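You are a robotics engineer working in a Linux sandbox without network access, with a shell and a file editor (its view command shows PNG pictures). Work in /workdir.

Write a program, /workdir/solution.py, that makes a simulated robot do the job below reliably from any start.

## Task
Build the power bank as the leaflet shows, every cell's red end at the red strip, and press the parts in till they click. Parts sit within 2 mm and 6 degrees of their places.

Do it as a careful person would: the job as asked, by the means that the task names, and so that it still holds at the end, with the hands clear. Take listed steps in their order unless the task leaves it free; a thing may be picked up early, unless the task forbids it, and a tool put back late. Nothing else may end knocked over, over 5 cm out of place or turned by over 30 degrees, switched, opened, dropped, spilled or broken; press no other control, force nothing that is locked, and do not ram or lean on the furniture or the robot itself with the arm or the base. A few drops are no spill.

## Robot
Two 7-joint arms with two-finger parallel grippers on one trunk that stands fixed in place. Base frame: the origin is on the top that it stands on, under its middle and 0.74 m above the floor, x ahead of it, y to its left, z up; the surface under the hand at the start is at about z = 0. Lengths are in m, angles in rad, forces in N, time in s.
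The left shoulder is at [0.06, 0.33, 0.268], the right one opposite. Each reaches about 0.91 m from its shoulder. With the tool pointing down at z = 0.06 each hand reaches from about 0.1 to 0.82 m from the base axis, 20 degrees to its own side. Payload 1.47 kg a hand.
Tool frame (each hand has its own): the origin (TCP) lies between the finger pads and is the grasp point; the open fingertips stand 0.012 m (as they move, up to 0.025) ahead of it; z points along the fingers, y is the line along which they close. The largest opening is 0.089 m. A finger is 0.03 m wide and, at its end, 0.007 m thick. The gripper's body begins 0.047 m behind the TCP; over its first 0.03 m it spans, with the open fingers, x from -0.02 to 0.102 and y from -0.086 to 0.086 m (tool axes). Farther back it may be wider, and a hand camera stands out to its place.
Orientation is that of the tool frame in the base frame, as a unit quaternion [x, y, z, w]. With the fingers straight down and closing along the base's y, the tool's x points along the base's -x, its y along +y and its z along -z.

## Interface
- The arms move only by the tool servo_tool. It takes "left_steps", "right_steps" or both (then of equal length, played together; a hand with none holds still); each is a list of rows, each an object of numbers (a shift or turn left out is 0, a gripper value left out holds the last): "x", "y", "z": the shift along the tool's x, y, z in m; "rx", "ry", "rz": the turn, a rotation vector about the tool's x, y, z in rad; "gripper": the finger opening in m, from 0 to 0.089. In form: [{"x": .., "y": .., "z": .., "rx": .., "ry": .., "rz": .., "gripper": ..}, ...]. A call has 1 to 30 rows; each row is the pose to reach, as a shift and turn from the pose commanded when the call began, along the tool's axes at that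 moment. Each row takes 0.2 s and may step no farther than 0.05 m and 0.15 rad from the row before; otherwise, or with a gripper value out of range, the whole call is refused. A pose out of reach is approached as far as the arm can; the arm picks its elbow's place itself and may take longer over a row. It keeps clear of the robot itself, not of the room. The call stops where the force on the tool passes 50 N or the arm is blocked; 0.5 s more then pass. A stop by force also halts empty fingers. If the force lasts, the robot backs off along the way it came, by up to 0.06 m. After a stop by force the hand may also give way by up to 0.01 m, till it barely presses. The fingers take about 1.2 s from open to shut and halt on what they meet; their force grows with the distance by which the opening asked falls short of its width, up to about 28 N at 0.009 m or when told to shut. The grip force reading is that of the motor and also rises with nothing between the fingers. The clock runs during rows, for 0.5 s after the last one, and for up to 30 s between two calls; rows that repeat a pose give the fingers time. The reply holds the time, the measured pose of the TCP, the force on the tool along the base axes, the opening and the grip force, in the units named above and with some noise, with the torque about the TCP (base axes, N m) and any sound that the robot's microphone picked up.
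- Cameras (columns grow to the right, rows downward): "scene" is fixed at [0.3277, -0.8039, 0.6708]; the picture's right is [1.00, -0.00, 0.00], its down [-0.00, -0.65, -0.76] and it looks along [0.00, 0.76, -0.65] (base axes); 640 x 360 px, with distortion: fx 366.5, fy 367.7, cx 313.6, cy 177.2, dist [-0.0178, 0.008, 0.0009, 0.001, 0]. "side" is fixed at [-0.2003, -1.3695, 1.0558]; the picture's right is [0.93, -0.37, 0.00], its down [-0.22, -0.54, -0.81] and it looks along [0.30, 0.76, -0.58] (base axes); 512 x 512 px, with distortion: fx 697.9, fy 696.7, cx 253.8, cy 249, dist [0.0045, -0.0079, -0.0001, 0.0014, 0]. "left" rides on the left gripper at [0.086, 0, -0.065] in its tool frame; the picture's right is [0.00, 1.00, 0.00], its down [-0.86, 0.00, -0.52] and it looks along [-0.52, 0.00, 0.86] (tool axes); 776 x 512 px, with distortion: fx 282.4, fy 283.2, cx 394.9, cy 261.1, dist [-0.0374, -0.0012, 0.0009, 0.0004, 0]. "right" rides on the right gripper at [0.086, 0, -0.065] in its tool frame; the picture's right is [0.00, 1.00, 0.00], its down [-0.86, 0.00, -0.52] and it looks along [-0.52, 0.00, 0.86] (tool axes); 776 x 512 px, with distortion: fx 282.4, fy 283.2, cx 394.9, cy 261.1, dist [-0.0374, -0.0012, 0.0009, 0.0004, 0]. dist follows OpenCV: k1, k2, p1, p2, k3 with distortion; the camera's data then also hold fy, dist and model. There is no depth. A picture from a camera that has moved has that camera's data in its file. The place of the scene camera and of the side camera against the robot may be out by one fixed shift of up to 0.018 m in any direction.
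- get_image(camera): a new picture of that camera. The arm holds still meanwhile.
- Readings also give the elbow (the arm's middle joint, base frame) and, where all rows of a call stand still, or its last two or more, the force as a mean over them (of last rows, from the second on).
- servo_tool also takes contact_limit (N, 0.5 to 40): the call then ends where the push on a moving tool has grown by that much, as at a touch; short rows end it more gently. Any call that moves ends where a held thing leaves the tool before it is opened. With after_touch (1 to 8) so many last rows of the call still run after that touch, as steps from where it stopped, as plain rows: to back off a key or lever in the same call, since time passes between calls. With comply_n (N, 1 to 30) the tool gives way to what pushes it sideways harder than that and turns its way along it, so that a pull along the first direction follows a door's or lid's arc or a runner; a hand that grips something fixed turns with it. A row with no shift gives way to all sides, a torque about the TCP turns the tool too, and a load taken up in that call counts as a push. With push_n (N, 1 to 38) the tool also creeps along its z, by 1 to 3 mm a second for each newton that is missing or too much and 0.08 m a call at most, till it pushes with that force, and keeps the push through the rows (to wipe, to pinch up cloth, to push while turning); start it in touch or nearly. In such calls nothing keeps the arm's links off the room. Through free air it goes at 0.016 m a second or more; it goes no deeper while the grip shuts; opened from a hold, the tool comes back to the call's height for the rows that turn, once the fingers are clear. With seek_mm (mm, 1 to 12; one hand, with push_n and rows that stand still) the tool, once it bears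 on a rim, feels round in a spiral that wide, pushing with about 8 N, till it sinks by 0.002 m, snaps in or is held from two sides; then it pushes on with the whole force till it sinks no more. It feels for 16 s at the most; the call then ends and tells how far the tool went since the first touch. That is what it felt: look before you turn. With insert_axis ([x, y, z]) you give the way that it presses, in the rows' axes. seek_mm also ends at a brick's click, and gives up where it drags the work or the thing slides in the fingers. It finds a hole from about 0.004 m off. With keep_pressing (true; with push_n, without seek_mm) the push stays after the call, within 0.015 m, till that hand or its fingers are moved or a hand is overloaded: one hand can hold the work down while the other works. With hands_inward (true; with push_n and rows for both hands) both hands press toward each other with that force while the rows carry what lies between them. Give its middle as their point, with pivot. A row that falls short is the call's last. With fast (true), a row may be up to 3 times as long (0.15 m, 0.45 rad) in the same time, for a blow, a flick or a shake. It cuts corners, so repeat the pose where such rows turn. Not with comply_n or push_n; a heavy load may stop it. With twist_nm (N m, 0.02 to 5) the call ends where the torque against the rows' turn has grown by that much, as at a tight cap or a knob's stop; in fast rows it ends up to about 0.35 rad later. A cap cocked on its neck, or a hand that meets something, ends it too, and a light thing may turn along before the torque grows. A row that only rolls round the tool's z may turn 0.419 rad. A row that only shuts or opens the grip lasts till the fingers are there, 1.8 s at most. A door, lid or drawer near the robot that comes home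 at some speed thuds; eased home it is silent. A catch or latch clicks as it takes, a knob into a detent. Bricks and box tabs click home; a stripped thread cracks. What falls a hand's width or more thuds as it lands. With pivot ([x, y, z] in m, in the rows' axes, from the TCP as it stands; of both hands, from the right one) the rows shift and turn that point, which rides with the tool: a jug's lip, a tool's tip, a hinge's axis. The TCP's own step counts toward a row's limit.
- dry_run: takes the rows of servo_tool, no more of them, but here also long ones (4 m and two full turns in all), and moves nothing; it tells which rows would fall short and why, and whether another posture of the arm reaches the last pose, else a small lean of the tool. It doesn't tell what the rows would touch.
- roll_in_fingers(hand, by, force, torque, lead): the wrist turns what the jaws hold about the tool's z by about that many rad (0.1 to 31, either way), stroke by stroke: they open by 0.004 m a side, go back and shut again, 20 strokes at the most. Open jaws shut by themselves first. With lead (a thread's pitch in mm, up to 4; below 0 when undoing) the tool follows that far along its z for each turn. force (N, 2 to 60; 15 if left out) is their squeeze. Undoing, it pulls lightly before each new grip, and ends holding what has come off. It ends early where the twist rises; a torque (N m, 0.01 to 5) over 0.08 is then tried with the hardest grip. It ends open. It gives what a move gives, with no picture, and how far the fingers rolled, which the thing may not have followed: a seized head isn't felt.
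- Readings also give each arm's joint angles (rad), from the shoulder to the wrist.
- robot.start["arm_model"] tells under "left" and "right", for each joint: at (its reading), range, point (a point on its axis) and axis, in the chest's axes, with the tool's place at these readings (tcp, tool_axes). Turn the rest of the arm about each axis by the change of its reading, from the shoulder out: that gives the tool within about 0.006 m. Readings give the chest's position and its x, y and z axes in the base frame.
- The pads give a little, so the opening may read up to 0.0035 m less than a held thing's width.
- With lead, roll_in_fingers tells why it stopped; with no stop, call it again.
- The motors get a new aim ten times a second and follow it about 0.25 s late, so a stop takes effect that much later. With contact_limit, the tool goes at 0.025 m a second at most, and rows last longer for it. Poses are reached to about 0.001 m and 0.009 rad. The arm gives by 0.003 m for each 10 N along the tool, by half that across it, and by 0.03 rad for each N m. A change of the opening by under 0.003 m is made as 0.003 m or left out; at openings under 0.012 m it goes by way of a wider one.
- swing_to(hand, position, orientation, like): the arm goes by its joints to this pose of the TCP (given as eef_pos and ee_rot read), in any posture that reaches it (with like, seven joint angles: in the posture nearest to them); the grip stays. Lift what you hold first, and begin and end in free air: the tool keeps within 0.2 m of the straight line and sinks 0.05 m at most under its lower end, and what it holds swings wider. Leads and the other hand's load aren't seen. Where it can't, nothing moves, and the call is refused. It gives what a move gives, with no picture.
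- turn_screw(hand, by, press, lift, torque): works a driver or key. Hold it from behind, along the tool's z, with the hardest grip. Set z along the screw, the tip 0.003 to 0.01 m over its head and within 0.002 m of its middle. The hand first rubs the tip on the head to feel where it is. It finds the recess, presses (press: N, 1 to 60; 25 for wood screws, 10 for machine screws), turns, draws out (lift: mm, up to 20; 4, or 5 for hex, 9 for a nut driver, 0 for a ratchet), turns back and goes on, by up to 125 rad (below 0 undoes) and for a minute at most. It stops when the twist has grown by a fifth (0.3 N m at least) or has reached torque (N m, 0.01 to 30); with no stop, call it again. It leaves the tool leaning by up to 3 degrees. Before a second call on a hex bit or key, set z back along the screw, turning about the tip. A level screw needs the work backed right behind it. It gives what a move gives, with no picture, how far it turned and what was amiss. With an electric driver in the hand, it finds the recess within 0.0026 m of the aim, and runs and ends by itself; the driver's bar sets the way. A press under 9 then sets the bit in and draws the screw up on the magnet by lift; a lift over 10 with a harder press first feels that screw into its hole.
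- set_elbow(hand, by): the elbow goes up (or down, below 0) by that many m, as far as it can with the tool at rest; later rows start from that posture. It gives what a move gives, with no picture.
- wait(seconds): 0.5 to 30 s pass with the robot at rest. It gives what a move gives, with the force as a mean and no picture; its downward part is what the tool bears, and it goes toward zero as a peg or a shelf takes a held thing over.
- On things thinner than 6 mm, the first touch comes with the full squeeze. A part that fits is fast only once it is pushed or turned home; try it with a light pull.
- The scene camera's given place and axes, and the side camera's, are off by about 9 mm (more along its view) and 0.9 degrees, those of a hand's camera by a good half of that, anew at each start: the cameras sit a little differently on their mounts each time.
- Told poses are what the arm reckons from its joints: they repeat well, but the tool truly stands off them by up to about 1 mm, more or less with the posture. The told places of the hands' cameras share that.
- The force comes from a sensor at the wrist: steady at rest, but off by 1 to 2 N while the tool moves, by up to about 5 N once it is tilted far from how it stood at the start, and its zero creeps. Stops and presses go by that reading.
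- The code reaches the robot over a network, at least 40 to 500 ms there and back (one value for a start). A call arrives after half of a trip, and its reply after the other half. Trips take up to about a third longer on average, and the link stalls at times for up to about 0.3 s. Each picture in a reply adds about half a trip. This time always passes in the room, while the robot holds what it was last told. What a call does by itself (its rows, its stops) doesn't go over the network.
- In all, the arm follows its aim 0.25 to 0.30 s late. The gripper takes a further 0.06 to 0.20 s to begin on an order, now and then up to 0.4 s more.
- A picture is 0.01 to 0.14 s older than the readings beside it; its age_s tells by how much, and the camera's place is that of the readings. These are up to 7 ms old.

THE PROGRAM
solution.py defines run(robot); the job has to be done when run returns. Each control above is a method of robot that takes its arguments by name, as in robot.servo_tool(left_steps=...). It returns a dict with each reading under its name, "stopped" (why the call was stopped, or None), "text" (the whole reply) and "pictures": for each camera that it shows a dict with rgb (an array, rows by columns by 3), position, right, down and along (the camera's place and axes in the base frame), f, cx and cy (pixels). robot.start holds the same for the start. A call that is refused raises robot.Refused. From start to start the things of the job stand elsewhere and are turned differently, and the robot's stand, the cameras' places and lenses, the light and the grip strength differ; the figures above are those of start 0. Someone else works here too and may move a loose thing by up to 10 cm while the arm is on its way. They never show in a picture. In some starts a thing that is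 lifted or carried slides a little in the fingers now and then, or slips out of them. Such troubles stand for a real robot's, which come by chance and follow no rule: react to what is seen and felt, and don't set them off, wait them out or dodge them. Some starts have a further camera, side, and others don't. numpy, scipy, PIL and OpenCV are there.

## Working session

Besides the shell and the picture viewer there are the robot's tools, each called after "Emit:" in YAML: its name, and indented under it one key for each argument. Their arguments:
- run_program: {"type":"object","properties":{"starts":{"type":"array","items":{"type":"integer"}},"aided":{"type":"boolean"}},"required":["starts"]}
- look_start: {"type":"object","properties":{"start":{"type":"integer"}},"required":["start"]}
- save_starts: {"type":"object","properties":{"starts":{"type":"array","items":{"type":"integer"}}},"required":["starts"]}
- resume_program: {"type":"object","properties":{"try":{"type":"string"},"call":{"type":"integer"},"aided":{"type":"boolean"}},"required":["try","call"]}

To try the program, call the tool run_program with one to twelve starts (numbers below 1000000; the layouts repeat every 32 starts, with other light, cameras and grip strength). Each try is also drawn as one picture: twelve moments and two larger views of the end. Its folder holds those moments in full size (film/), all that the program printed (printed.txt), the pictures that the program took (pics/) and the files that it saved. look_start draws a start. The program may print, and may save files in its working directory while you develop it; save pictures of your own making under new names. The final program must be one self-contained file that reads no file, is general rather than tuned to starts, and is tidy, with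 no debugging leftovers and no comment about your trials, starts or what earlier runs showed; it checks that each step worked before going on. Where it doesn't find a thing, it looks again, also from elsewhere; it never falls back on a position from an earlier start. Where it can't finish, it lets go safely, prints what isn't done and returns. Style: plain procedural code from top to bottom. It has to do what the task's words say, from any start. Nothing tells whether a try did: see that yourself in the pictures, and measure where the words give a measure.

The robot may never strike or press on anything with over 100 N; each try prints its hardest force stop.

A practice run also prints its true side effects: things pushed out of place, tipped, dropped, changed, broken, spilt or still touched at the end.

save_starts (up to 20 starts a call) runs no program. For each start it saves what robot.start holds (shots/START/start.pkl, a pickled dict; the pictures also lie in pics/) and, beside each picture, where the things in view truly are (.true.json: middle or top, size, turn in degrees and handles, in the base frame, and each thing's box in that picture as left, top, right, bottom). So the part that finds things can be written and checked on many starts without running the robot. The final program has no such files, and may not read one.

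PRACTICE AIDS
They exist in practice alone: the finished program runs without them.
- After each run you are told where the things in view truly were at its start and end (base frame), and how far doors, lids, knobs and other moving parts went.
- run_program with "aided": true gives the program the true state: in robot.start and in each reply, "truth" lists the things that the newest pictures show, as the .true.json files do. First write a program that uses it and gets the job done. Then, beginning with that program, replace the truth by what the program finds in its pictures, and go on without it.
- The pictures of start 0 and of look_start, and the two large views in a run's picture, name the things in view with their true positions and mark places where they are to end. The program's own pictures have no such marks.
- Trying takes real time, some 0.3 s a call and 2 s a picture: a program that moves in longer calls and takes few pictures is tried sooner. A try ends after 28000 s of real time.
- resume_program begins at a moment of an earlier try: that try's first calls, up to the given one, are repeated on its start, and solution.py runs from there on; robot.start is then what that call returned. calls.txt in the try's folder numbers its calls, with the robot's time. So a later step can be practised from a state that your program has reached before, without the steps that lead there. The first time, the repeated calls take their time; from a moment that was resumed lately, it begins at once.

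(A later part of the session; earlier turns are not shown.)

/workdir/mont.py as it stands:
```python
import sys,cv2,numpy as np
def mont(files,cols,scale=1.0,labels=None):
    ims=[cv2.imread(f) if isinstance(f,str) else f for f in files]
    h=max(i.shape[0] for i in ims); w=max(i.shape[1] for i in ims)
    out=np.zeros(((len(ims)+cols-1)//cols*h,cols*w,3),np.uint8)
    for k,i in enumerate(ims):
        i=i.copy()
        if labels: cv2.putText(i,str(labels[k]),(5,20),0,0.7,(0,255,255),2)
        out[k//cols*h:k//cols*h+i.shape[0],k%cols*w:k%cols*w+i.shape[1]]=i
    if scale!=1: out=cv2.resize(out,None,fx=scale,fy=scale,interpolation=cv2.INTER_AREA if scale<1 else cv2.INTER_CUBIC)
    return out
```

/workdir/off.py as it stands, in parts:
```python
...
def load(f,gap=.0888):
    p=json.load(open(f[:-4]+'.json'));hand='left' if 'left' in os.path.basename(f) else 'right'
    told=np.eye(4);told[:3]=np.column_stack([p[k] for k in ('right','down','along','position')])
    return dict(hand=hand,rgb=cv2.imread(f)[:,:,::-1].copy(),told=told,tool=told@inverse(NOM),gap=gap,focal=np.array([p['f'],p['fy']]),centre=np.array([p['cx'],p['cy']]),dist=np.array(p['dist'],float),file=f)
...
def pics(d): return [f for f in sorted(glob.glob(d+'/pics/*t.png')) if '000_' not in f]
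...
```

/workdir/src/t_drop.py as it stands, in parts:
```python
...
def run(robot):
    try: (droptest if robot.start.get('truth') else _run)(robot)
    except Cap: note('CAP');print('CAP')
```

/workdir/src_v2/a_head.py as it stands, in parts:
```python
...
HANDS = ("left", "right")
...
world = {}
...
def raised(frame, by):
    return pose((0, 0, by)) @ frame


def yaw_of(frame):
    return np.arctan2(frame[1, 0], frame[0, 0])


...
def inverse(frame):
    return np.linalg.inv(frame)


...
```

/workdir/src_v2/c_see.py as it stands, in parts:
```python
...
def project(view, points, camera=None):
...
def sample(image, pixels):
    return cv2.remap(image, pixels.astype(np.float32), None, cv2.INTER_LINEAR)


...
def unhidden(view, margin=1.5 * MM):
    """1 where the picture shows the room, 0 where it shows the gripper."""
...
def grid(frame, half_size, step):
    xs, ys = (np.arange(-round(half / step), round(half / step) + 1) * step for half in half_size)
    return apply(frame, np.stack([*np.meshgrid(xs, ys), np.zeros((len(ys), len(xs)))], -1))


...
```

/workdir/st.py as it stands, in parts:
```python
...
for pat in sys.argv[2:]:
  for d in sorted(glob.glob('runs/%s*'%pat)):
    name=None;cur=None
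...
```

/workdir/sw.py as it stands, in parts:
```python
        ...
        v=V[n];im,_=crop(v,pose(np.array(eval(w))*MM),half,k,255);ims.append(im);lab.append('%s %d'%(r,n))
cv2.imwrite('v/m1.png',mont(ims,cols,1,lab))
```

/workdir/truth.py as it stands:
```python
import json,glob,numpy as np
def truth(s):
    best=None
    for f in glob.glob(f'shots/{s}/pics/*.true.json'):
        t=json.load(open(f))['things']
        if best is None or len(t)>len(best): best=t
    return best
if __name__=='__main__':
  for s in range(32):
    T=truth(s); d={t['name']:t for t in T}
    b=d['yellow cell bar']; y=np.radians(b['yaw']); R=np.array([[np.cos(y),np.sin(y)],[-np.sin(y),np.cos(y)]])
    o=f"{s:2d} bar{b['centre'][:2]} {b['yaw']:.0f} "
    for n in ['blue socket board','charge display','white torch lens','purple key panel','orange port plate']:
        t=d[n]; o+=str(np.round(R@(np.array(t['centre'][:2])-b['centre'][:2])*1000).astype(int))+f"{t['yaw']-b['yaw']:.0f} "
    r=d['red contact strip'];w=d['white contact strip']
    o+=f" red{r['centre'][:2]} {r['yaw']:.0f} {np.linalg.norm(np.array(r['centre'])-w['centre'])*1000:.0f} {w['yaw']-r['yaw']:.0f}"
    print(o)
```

```bash
cd /workdir; for d in runs/037_*; do echo "== $d"; grep -E "LOST|MISSED|!!|FETCH|reversed|located|no reach|None" $d/notes.txt | cut -c1-170 | head -12; done | grep -v -A0 xxxx | awk '/== runs\/037_start4[37]/{f=1;next} /==/{f=0} !f'
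```

```text
== runs/037_start33
  MISSED op 0.0
  look round LOST [149.6 671.4   9.1]
  located cell s0.82 [154.4 742.1   9.3] yaw 165 tilt 20 None view 72
  located cell s0.79 [154.2 742.2   9. ] yaw 165 tilt 18 None view 76
plan cell call 554 t896 left cost 26.9 w18 p1 FETCH z-1.0 [220.4 394.6   7.9] r173 tw-0.3 lean 0.00 0.00
plan cell call 560 t903 left cost 26.4 w18 p1 FETCH z-1.0 [220.3 395.2   9.2] r173 tw-0.3 lean 0.00 0.00
  located cell s0.80 [136.7 604.9   8.9] yaw -90 tilt 2 None view 95
== runs/037_start34
  MISSED op 0.0
  look round LOST [ 256.3 -340.2   19.3]
  located display s0.88 [ 256.  -340.5   13.9] yaw -71 tilt 0 None view 38
plan display call 194 t303 right cost 7.2 w18 p1 FETCH z-1.0 [ 256.  -340.5   18. ] r196 tw-2.7 lean 0.00 0.00
plan display call 200 t326 right cost 6.4 w18 p1 FETCH z-1.0 [ 256.  -340.5   18. ] r196 tw-2.7 lean 0.00 0.00
  located display s0.66 [207.9 -31.7   2.5] yaw -89 tilt 0 None view 43
  look round LOST [321.9  -0.3  36.5]
  located bar s0.95 [323.    1.7  36.3] yaw -91 tilt 179 None view 102
== runs/037_start35
plan display call 165 t271 left cost 30.9 w18 p1 FETCH z-1.0 [255.5 287.8  10. ] r210 tw3.0 lean 0.00 0.00
  located display s0.52 [251.1 295.4   3.4] yaw -86 tilt 6 None view 38
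plan display None
  look round LOST [319.3   9.2  24. ]
  located cell s0.81 [320.3   9.8  31.6] yaw -89 tilt 20 None view 88
plan cell call 480 t773 left cost 9.4 w18 p0 FETCH z-1.0 [320.3   9.8  31.6] r399 tw0.9 lean 0.01 -0.01
plan cell call 483 t785 left cost 9.0 w18 p0 FETCH z-1.0 [320.3   9.8  31.6] r399 tw0.9 lean 0.01 -0.01
  located cell s0.80 [181.4 -79.6   8.3] yaw -91 tilt 30 None view 93
  no reach
  no reach
plan cell call 638 t1048 left cost 29.6 w18 p-1 FETCH z-0.9 [131.2 221.3   8.6] r130 tw2.8 lean 0.15 0.37
plan cell call 645 t1058 left cost 29.1 w18 p-1 FETCH z-0.9 [132.3 221.7   7.8] r130 tw2.7 lean 0.16 0.37
== runs/037_start37
plan cell call 526 t814 left cost 30.8 w18 p1 FETCH z-1.0 [ 10. 425.  12.] r107 tw-1.0 lean -0.03 0.31
plan cell call 536 t838 left cost 29.0 w18 p1 FETCH z-1.0 [  2.9 428.1   9.3] r113 tw-1.4 lean -0.06 0.27
plan cell call 542 t841 left cost 28.9 w18 p1 FETCH z-1.0 [  2.8 428.    9.2] r113 tw-1.4 lean -0.06 0.27
  no reach
plan cell call 543 t841 left cost 29.1 w18 p1 FETCH z-1.0 [  2.8 428.    9.2] r113 tw-1.3 lean 0.07 0.30
  located cell s0.81 [375.8 241.6   8.7] yaw -173 tilt 66 None view 88
== runs/037_start38
  no reach
  no reach
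  no reach
  no reach
  no reach
  no reach
plan cell call 491 t784 left cost 27.7 w18 p-1 FETCH z-1.0 [199.3 296.6  12.9] r143 tw0.1 lean -0.01 0.14
plan cell call 497 t794 left cost 27.4 w18 p-1 FETCH z-1.0 [197.7 295.4  10.4] r142 tw0.2 lean -0.03 0.14
  located cell s0.81 [187.2  66.7   8.8] yaw 91 tilt 100 None view 87
plan cell call 551 t903 left cost 29.8 w18 p1 FETCH z-1.0 [130. 462.  12.] r161 tw-2.9 lean -0.07 0.27
plan cell call 560 t925 left cost 28.3 w18 p1 FETCH z-1.0 [127.  461.7   9.3] r148 tw-2.9 lean -0.06 0.27
  located cell s0.83 [327.6 566.9   9.2] yaw -135 tilt 89 None view 96
== runs/037_start40
!! 170 right heard: pop None
!! 343 right  stopped in row 6 (right hand): the held thing left the tool; the commanded pose is now the measured one
  look round LOST [287.6 -38.9  64.9]
  located cell s0.83 [280.7 -25.   15.5] yaw -74 tilt 162 None view 61
!! 432 right  stopped in row 6 (right hand): the held thing left the tool; the commanded pose is now the measured one
  look round LOST [292.4   8.8  65.3]
  located cell s0.84 [282.7  35.3  14.5] yaw 93 tilt 70 None view 74
!! 543 right  stopped in row 6 (right hand): the held thing left the tool; the commanded pose is now the measured one
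  look round LOST [281.2 169.7  42.3]
  located cell s0.82 [282.8 170.1  13.1] yaw -88 tilt 16 None view 91
== runs/037_start41
plan cell call 482 t755 left cost 27.6 w65 p-1 FETCH z-1.0 [206.  240.9  12. ] r171 tw0.8 lean 0.00 0.00
plan cell call 492 t783 left cost 26.4 w65 p-1 FETCH z-1.0 [204.8 239.   10.5] r171 tw0.9 lean 0.00 0.00
  located cell s0.85 [423.6  30.2   8.3] yaw -101 tilt 84 None view 80
plan cell call 549 t903 left cost 28.3 w18 p-1 FETCH z-1.0 [110.  186.9  12. ] r151 tw0.8 lean 0.10 0.10
plan cell call 556 t925 left cost 27.1 w18 p-1 FETCH z-1.0 [111.1 186.7   7.8] r152 tw0.8 lean 0.10 0.10
  located cell s0.85 [427.1  29.4   8.3] yaw 91 tilt 168 None view 88
== runs/037_start42
!! 165 left heard: pop None
== runs/037_start44
  located board s0.72 [208.1 -32.3   2. ] yaw -4 tilt 0 None view 38
  MISSED op 0.0
  look round LOST [207.7 -32.3   8.6]
  located board s0.66 [163.   46.    1.6] yaw -3 tilt 0 None view 44
  located board s0.73 [162.9  45.8   2.1] yaw -3 tilt 0 None view 48
plan cell call 619 t988 left cost 29.6 w18 p1 FETCH z-0.9 [168.  423.5  12. ] r143 tw-2.9 lean -0.08 0.39
plan cell call 631 t1017 left cost 28.4 w18 p1 FETCH z-0.9 [166.1 423.3   7.7] r141 tw-2.9 lean -0.08 0.39
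  located cell s0.86 [304.2 473.2   9. ] yaw 90 tilt 144 None view 103
== runs/037_start45
plan cover call 600 t900 right cost 26.9 w16 p0 FETCH z-1.0 [ 365.  -432.2   20. ] r322 tw0.6 lean 0.00 0.00
plan cover call 607 t909 right cost 26.2 w16 p0 FETCH z-1.0 [ 365.2 -434.    17.9] r322 tw0.6 lean 0.00 0.00
  located cover s0.92 [159.8  68.8   7.8] yaw 81 tilt 0 None view 93
```

```bash
cd /workdir; grep -A12 -m1 "plan display" runs/037_start34/notes.txt | cut -c1-150; awk '/plan display/{f=1} f' runs/037_start34/log.txt | grep -B7 -m1 MISSED | sed -E 's/ q .*//' | cut -c1-170;  grep -A22 -m1 "plan bar" runs/037_start34/notes.txt | cut -c1-150; grep -A42 -m1 "plan board" runs/037_start44/notes.txt | cut -c1-150;  grep -B14 -m1 "LOST" runs/037_start35/notes.txt | cut -c1-150
```

```text
plan display call 165 t260 right cost 20.8 w28 p1  [ 258.5 -338.4   18. ] r200 tw-1.2 lean 0.00 0.00
  close 0.035 [ 256.3 -340.2   19.3] -70 s0.98 ;
plan display call 172 t266 right cost 20.4 w28 p1  [ 256.3 -340.2   19.3] r198 tw-1.2 lean 0.00 0.00
  short [ 0.1 -0.   0.3] False
  MISSED op 0.0
  look round LOST [ 256.3 -340.2   19.3]
  located display s0.88 [ 256.  -340.5   13.9] yaw -71 tilt 0 None view 38
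  close 0 [ 256.  -340.5   18. ] -71 s0.96 ;
plan display call 194 t303 right cost 7.2 w18 p1 FETCH z-1.0 [ 256.  -340.5   18. ] r196 tw-2.7 lean 0.00 0.00
plan display call 200 t326 right cost 6.4 w18 p1 FETCH z-1.0 [ 256.  -340.5   18. ] r196 tw-2.7 lean 0.00 0.00
  short [-0.3 -0.1  0.1] False
  set down [207.7 -32.4  29.5]
  look round placed [207.6 -31.8  43.5]
  close 0.035 [ 256.3 -340.2   19.3] -70 s0.98 ;
plan display call 172 t266 right cost 20.4 w28 p1  [ 256.3 -340.2   19.3] r198 tw-1.2 lean 0.00 0.00
 mv 174 r t268 at [ 261.  -342.   123.2] miss [ 0.9  0.1 -0.8  2.2  0.4 -0.7] F [ 0.  -0.1 -0.4] op 40.2   
 mv 175 r t270 at [ 257.7 -344.2   85.1] miss [ 0.  -0.3 -0.3  3.9  2.1  2.3] F [ 0.1 -0.1 -0.2] op 40.2   
 mv 176 r t273 at [ 257.6 -343.9   40.7] miss [-0.1  0.   0.3  2.8  0.5  2.3] F [ 0.2  0.1 -0.3] op 40.2 {'contact_limit': 4}  
  short [ 0.1 -0.   0.3] False
 mv 177 r t274 at [ 258.1 -343.5   42.1] miss [0.5 0.4 1.6 2.2 0.4 1.8] F [-0.3 -0.2  4.9] op 0.0   
  MISSED op 0.0
plan bar call 598 t931 right cost 20.9 w18 p0  [ 330.  -357.9   17. ] r271 tw-1.1 lean 0.00 0.00
  case 4 [ 1.6 -1.2  0.3  1.1] view 97
plan bar call 605 t950 right cost 20.7 w18 p0  [ 330.  -357.9   17. ] r271 tw-1.1 lean 0.00 0.00
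  close 0.035 [ 330.9 -360.5   16.7] 110 s1.00 ;
plan bar call 612 t956 right cost 20.2 w18 p0  [ 330.9 -360.5   16.7] r273 tw-1.1 lean 0.00 0.00
  short [ 0.2 -0.1 -0.3] False
  held [ 0.3 -0.   0.9  0.  -0.2 -0. ] s1.00 op 17.9 
  case 4 [ 1.4 -1.3  0.3  1. ] view 100
  in above 0.8 [-0.6  0.5  3.   0.1] [0.  0.2 0.9] call 624
  press bar True proud 1.9
  push 14 0 61.9
  push 22 0 61.7
  push 30 0 61.6
  after 
  look round LOST [321.9  -0.3  36.5]
  located bar s0.95 [323.    1.7  36.3] yaw -91 tilt 179 None view 102
  close 0 [322.9   2.   36.9] -91 s1.00 ;
plan bar call 650 t1003 right cost 3.3 w18 p0  [322.9   2.   36.9] r424 tw-2.5 lean 0.00 0.00
plan bar call 654 t1019 right cost 2.8 w18 p0  [322.9   2.   36.9] r424 tw-2.5 lean 0.00 0.00
  short [-0.2 -0.  -0.7] True
  held [ 0.6  0.1  1.6 -0.   0.7 -0.1] s1.00 op 17.9 
  case 4 [ 1.5 -1.4  0.2  1. ] view 107
  in above 0.2 [ 0.3 -0.9  3.  -0.2] [-2.1 -1.   0.2] call 666
plan board call 136 t217 right cost 21.6 w39 p0  [ 270.5 -256.    22.5] r223 tw-2.0 lean -0.13 0.06
  case 4 [-0.4 -0.2  0.1  0.1] view 32
plan board call 141 t231 right cost 21.0 w39 p0  [ 270.5 -256.    22.5] r223 tw-2.0 lean -0.13 0.06
  close 0.035 [ 267.7 -256.6   22. ] -90 s0.97 ;
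plan board call 148 t235 right cost 20.8 w39 p0  [ 267.7 -256.6   22. ] r220 tw-1.9 lean -0.13 0.05
  short [-0.1 -0.5  0.1] False
  held [0.7 0.4 1.4 0.  0.4 0.1] s0.96 op 39.0 
  case 1 [-0.6 -0.2  0.   0. ] view 35
  in above 4.1 [0.1 0.1 4.6 0. ] [ 0.   0.3 -0.1] call 159
  in above 2.8 [ 0.6 -0.3  3.3  0. ] [-0.3 -2.  -0.6] call 160
  in above 2.8 [ 0.3 -0.6  3.3  0.1] [-4.1 -3.4  9.4] call 161
  in above 2.5 [ 1.2 -0.4  3.   0. ] [ 0.7 -0.2  0.8] call 163
  in above 2.9 [ 0.1 -0.9  3.4  0. ] [-2.3 -1.3  8.7] call 164
  in above 2.5 [ 1.2 -0.3  3.   0. ] [0.4 0.  1.5] call 166
  in above 2.8 [ 0.1 -0.6  3.3  0. ] [-1.9 -0.5  6.1] call 167
  push 16 0 45.1
  push 24 0 44.9
  held [0.2 0.  1.1 0.  0.2 0.1] s1.00 op 39.0 
  case 1 [-0.3 -0.1  0.   0. ] view 36
  in above 6.1 [ 3.  -0.4  7.1 -0.1] [-0.1  0.4 -0.8] call 175
  in above 5.5 [ 3.4 -0.4  6.5 -0.1] [ 0.7 -1.1  0.9] call 176
  in above 5.4 [ 2.3 -0.5  6.4 -0. ] [-1.8 -0.2  6.7] call 177
  in above 5.4 [ 3.8 -0.1  6.4 -0.3] [-1.5 -1.8  1.9] call 178
  in above 3.2 [ 1.6 -0.5  4.1  0.1] [-2.3  2.5  3. ] call 179
  in above 3.0 [ 1.5 -0.1  3.9  0.1] [-1.   2.3  0.7] call 181
  in above 3.2 [ 0.7 -0.4  4.1  0.1] [-2.5  0.6  6.7] call 183
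  push 16 0 45.0
  push 24 0 44.8
  held [ 0.3 -0.2  0.3  0.   0.2  0. ] s1.00 op 39.0 
  case 1 [-1.3 -0.   0.   0. ] view 37
  in above 23.7 [-3.3 -0.  23.8 -0.1] [0.6 0.  0.3] call 192
  in above 17.1 [-2.1  0.1 17.2 -0.1] [ 0.7 -1.2 -0.5] call 193
  in above 15.4 [-2.2 -1.5 15.5  0.1] [-4.9 -2.7  7.9] call 194
  in above 6.6 [ 0.6  1.   6.7 -0.2] [ 1.6 -3.2  5.4] call 196
  in above 4.9 [ 0.9 -1.2  5.  -0.1] [ 0.  -0.9  3.2] call 198
  in above 4.5 [ 1.3 -0.6  4.6 -0.1] [ 0.9 -1.4  1.4] call 199
  in above 4.8 [ 0.9 -1.   4.9 -0.1] [-1.  -3.1  6.3] call 200
  set down [203.2 -32.1  25.7]
  look round placed [203.4 -32.5  45.6]
  located board s0.72 [208.1 -32.3   2. ] yaw -4 tilt 0 None view 38
  close 0 [207.7 -32.3   8.6] -5 s0.81 ;
plan board call 223 t366 right cost 0.3 w39 p0  [207.7 -32.3   8.6] r332 tw2.0 lean 0.00 0.00
  case 10 [ 0.3  0.6  0.  -0.1] view 42
  case 15 [ 0.2  0.2 -0.  -0. ] view 82
  in above 1.0 [ 0.4  0.3 13.2  0.1] [-0.1  0.2 -0.8] call 429
  press cell True proud -0.3
  push 14 1 56.7
  after 
plan cell call 440 t713 left cost 20.4 w65 p0  [352.  190.3  12. ] r324 tw-0.1 lean 0.00 0.00
  close 0.035 [352.6 191.9  15. ] -35 s1.00 ;
plan cell call 447 t720 left cost 20.2 w65 p0  [352.6 191.9  15. ] r324 tw-0.2 lean 0.00 0.00
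  short [-0.2 -0.   0.9] False
  held [-0.  -0.2 -1.2 -0.  -0.  -0. ] s0.26 op 65.5 
  case 11 [-0.2 -0.1 -0.  -0.1] view 86
  in above 0.9 [ 0.6  0.2 13.2  0.2] [-0.2  0.2  0.8] call 458
  press cell True proud 12.7
  after 
  look round LOST [319.3   9.2  24. ]
```

```bash
cd /workdir; export OMP_NUM_THREADS=1; cat > t13.py <<'EOF'
import pickle,glob,numpy as np
from off import *
for d in sorted(glob.glob('runs/037_*')):
    V=pickle.load(open(d+'/views.pkl','rb'));ref={h:[v for v in V if len(v['case'])==2 and v['tag']][0]['case'][h] for h in HANDS}
    o=d[9:];last={h:ref[h] for h in HANDS}
    for v in V:
        h=v['hand']
        if v['tag'] and not np.allclose(v['case'][h],last[h]):
            last[h]=v['case'][h];e=inverse(ref[h])@last[h]
            if v['tag'] not in('cell','after cell'): o+=' %s:%s(%.1f,%.1f,%.1f)'%(h[0],v['tag'][:3],e[0,3]*1000,e[1,3]*1000,np.degrees(yaw_of(e)))
    print(o)
EOF
python3 t13.py; grep -E "^plan|  case" runs/037_start34/notes.txt | awk '/^plan/{p=$2" "$6} /  case/{print p,$0}' | head -24 | cut -c1-80
```

```text
start33 l:red(0.1,0.0,0.1) l:aft(0.0,-0.6,0.1) l:whi(0.0,0.0,-0.0) l:aft(0.1,-0.6,0.0) l:boa(-0.3,-0.5,0.1) l:dis(-1.0,-0.5,0.1) l:pla(-0.4,-0.6,0.1) l:pla(-1.2,0.3,0.0) l:len(-0.2,1.1,0.1) l:key(-1.2,1.4,-0.1) l:bar(-0.2,1.0,0.0)
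start34 l:red(-0.1,0.1,0.1) l:aft(-0.0,-0.8,0.1) l:whi(0.4,-1.2,-0.1) l:aft(0.4,-1.3,-0.1) r:boa(-0.3,-0.1,-0.1) r:dis(0.2,-0.8,-0.1) r:pla(0.0,-0.8,-0.1) r:pla(-1.1,0.1,-0.1) r:key(-1.6,1.9,-1.1)
start35 l:red(-0.1,0.3,0.0) l:aft(-0.2,0.6,0.1) l:whi(0.4,0.9,-0.0) l:aft(0.3,0.3,-0.2) r:boa(-0.3,-0.3,0.1) r:dis(0.9,-0.6,-0.0) r:pla(0.3,-0.3,-0.1) r:pla(0.6,-0.8,0.1) r:aft(0.9,-0.2,0.1) r:bar(1.0,0.1,-0.0)
start37 l:red(0.1,-0.1,0.1) l:aft(0.3,-0.8,0.1) l:whi(0.2,-0.5,-0.0) l:aft(0.5,0.1,0.0) l:boa(-0.6,0.4,-0.0) r:dis(-1.3,0.2,-0.0) r:aft(-1.0,0.3,-0.0) r:pla(-0.5,-0.7,-0.0) r:len(-0.7,-0.6,0.1) r:key(-1.1,0.4,-0.8) l:bar(0.0,0.8,0.1) r:cov(0.1,-0.0,-0.0)
start38 l:red(0.3,0.1,-0.0) l:aft(0.2,-0.5,0.0) l:whi(0.4,-1.0,-0.1) l:aft(0.4,-0.6,-0.2) l:boa(0.4,0.9,-1.0) r:pla(-0.1,-0.4,-0.1) r:len(-0.1,0.1,0.1) r:key(-1.3,0.9,-0.9) r:bar(0.0,0.3,-0.1)
start40 r:red(-0.3,0.2,-0.1) r:aft(-0.5,0.5,-0.1) r:whi(0.0,0.8,-0.1) r:aft(0.0,1.1,-0.1) r:boa(-0.2,-0.8,-0.1) r:aft(-0.5,-1.4,-0.1) r:pla(-0.2,-1.7,0.0) r:pla(-1.3,-0.7,-0.3) r:len(-0.3,-1.2,-0.1) r:aft(-0.3,-1.1,-0.1) r:key(-0.4,-1.3,-0.1) r:aft(-0.1,-1.3,-0.1) r:bar(-0.0,0.6,-0.0) r:cov(0.2,-0.5,0.0) r:cov(-0.1,0.3,0.0) r:cov(0.2,-0.7,-0.0) r:cov(0.0,0.2,0.0) r:cov(0.1,-0.4,0.0) r:cov(0.3,0.3,0.0) r:cov(0.2,-0.5,0.0) r:cov(-0.1,0.3,0.0) r:cov(0.2,-0.6,0.0) r:cov(-0.1,0.3,-0.0) r:cov(0.0,-0.6,-0.0) r:cov(0.1,0.4,0.0) r:cov(0.1,-0.4,-0.0) r:cov(0.1,0.2,0.0) r:cov(0.1,-0.5,0.0) r:cov(0.0,0.4,0.0) r:cov(0.3,-0.5,0.0) r:cov(0.1,0.4,0.0) r:cov(0.2,-0.5,0.0) r:cov(0.1,0.5,0.0) r:cov(0.3,-0.5,-0.0) r:cov(0.0,0.3,0.0) r:cov(0.2,-0.6,0.0) r:cov(0.0,0.3,0.0) r:cov(0.0,-0.5,0.0) r:cov(0.1,0.4,0.0) r:cov(0.1,-0.6,0.0) r:cov(-0.0,0.2,0.0) r:cov(0.1,-0.6,-0.0) r:cov(-0.1,0.3,0.0) r:cov(0.2,-0.5,0.0) r:cov(0.1,0.2,0.0) r:cov(0.2,-0.5,0.0) r:cov(-0.0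,0.2,0.0) r:cov(0.3,-0.7,0.0) r:cov(0.1,0.2,0.0) r:cov(0.3,-0.6,0.0) r:cov(0.2,0.2,0.0) r:cov(0.2,-0.5,0.0)
start41 r:red(0.3,0.0,0.0) r:aft(0.0,-0.3,-0.0) r:whi(-0.2,-0.2,0.0) r:aft(-0.0,-0.5,-0.0) r:boa(-0.1,-0.6,-0.1) r:dis(-0.0,-0.3,-0.1) r:pla(0.8,-0.2,-0.1) r:pla(-0.6,-0.0,0.0) r:len(0.0,1.1,-0.0) r:aft(-0.0,1.0,-0.0) r:key(0.6,0.8,-0.0) r:aft(-0.1,1.1,-0.1) r:bar(-0.1,1.0,-0.0)
start42 l:red(-0.1,0.3,0.1) l:aft(0.2,0.8,0.1) l:whi(0.2,1.1,-0.0) l:aft(0.2,1.0,0.0) l:boa(-0.2,1.2,-0.0) l:aft(-0.0,1.4,-0.0) l:pla(0.2,1.4,0.0) l:pla(0.8,0.4,-0.1) l:bar(-0.2,-1.0,0.0)
start43 r:red(-0.2,0.0,-0.1) r:aft(-0.1,-0.2,-0.1) r:whi(0.1,0.6,-0.0) r:aft(0.0,-0.3,-0.0) r:boa(-0.1,-0.5,0.0) r:aft(-0.0,-0.7,0.0)
start44 l:red(0.2,0.0,-0.1) l:aft(-0.0,0.5,0.0) l:whi(0.5,0.4,-0.1) l:aft(0.3,0.6,-0.0) r:boa(-0.4,-0.2,0.1) r:boa(-0.0,0.4,-0.0) r:dis(-0.0,0.3,-0.0) r:dis(-0.2,-0.5,-0.0) r:pla(-0.6,0.4,0.1) r:aft(-0.7,0.3,0.1) r:len(-0.7,-0.2,0.1) r:key(-0.9,-0.2,-0.0) r:bar(-0.3,-0.4,0.0)
start45 l:red(0.2,0.2,0.0) l:aft(0.3,-0.7,0.1) l:whi(-0.3,-0.7,-0.0) l:aft(0.1,-0.7,-0.0) r:boa(-0.3,0.2,0.0) r:pla(0.2,-0.3,0.0) r:aft(0.4,-0.1,-0.0) r:bar(0.1,-0.4,-0.0) l:cov(0.1,-1.0,0.0)
start47 l:red(-0.2,0.0,0.1) l:aft(0.2,-0.7,0.1) l:whi(0.2,-0.4,0.0) l:aft(-0.0,-0.4,-0.0) r:boa(0.2,0.3,-0.0)
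red t105   case 13 [-0.1  0.1 -0.1  0.1] view 22
red t142   case 11 [ 0.1 -0.9 -0.1  0. ] view 25
white t171   case 13 [ 0.4 -0.4  0.2 -0.2] view 27
white t179   case 12 [-0.  -0.1  0.2 -0. ] view 30
board right   case 3 [-0.3 -0.1  0.1 -0.1] view 32
board right   case 0 [0. 0. 0. 0.] view 35
display right   case 10 [ 0.5 -0.6  0.1 -0. ] view 47
display right   case 10 [-0.1 -0.  -0.   0. ] view 49
plate right   case 6 [-1.1  0.8  0.2 -0. ] view 50
plate right   case 6 [ 0.2 -0.3  0.1  0. ] view 53
lens right   case 2 [0.4 0.6 0.  0.1] view 55
lens right   case 1 [ 0.7  0.6 -0.   0. ] view 58
key right   case 4 [-0.5  1.9 -0.1 -1. ] view 60
key right   case 0 [ 0.  0.  0. -0.] view 63
cell left   case 12 [-0.8  2.7  0.1  0.2] view 67
cell left   case 4 [ 0.6 -2.5 -0.1 -0.2] view 71
cell left   case 5 [0.  0.1 0.1 0.1] view 75
cell left   case 10 [-0.1  2.4  0.2 -0. ] view 79
cell left   case 8 [-0.3 -0.1  0.1  0. ] view 83
cell left   case 4 [ 0.  -2.3  0.2  0. ] view 87
cell left   case 3 [ 0.  -0.1  0.3 -0. ] view 91
cell left   case 4 [-0.2 -0.1  0.  -0. ] view 95
bar right   case 4 [ 1.6 -1.2  0.3  1.1] view 97
bar right   case 4 [ 1.4 -1.3  0.3  1. ] view 100
```

```bash
cd /workdir; export OMP_NUM_THREADS=1; cat > pol.py <<'EOF'
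from off import *
# pol.py run... : the case seen before the bar and before the cover goes in, rectified
ims=[];lab=[]
for d in sorted(sum((glob.glob('runs/%s*'%a.replace('_','_start')) for a in sys.argv[1:]),[])):
    V=pickle.load(open(d+'/views.pkl','rb'));F=pics(d)
    c=[i for i,v in enumerate(V) if v['tag']=='cover' and i<len(F)]
    if not c: continue
    world['mount']={h:[v for v in V if v['hand']==h][-1]['mount'] for h in HANDS}
    best=None
    for i in c:
        v=V[i];case=v['case'][v['hand']];pts=grid(raised(case,.033),(.118,.048),.00045)
        s=sample(unhidden(v),project(v,pts)).mean()-np.linalg.norm(v['tool'][:2,3]-case[:2,3])-(v['gap']<.03)
        if best is None or s>best[0]: best=(s,i,pts)
    _,i,pts=best;im=sample(cv2.imread(F[i]),project(V[i],pts))[::-1]
    ims.append(np.ascontiguousarray(np.clip((im/np.percentile(im,97))**.8*255,0,255).astype(np.uint8)));lab.append(d[5:])
cv2.imwrite('v/m1.png',mont(ims,3,1,lab))
EOF
python3 pol.py 037
```

```text
Traceback (most recent call last):
  File "/workdir/pol.py", line 12, in <module>
    s=sample(unhidden(v),project(v,pts)).mean()-np.linalg.norm(v['tool'][:2,3]-case[:2,3])-(v['gap']<.03)
             ~~~~~~~~^^^
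  File "<string>", line 67, in unhidden
KeyError: 'rgb'
```

View /workdir/v/m1.png

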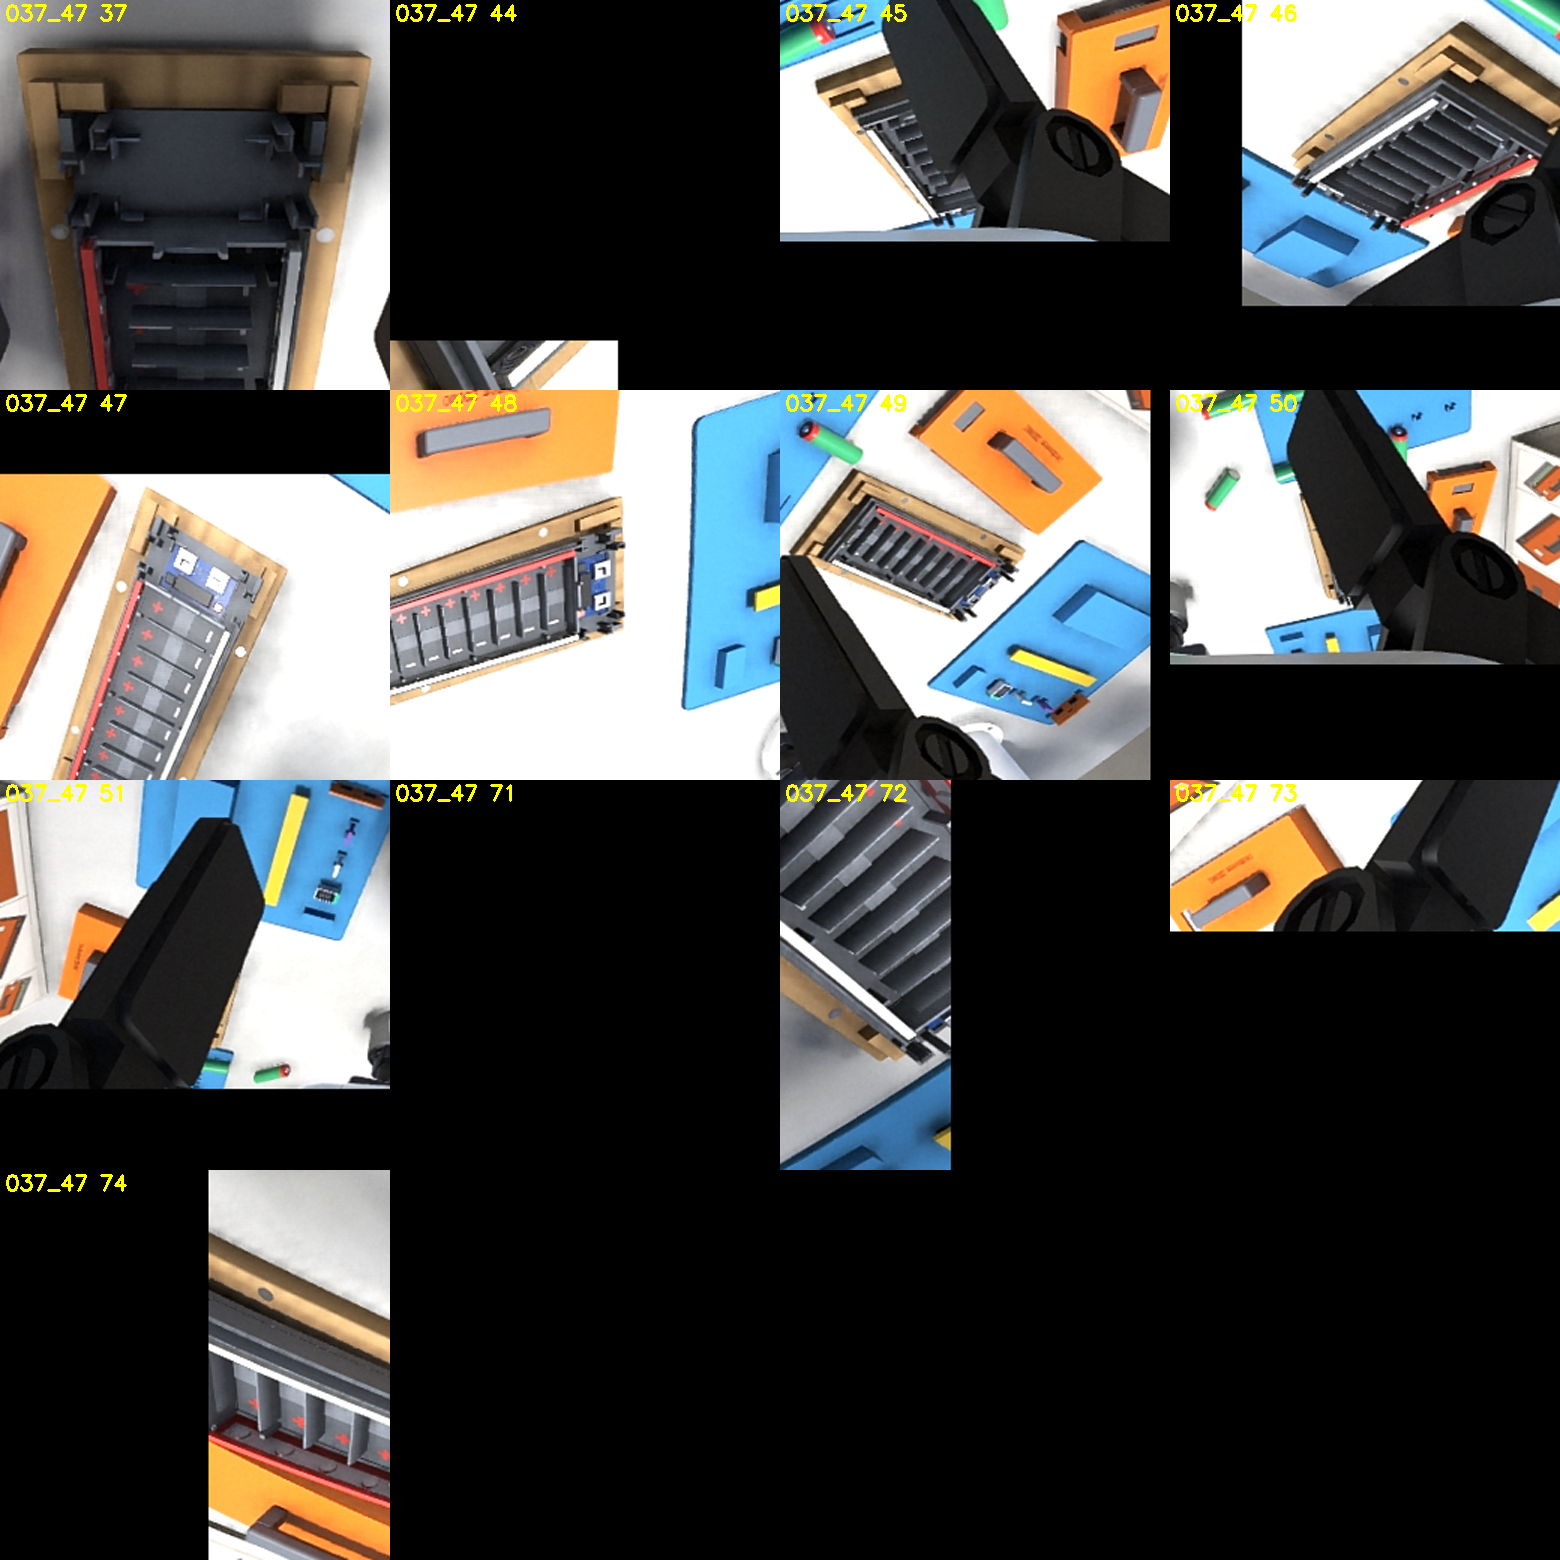

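```bash
cd /workdir; export OMP_NUM_THREADS=1; sed -i "s/v=V\[i\];case=/v=V[i];v['rgb']=np.zeros((512,776,3));case=/" pol.py; python3 pol.py 037 && python3 -c "
import cv2;print(cv2.imread('/workdir/v/m1.png').shape)"
```

```text
(860, 1575, 3)/workdir/pol.py:15: RuntimeWarning: invalid value encountered in divide
  ims.append(np.ascontiguousarray(np.clip((im/np.percentile(im,97))**.8*255,0,255).astype(np.uint8)));lab.append(d[5:])
/workdir/pol.py:15: RuntimeWarning: invalid value encountered in cast
  ims.append(np.ascontiguousarray(np.clip((im/np.percentile(im,97))**.8*255,0,255).astype(np.uint8)));lab.append(d[5:])
```

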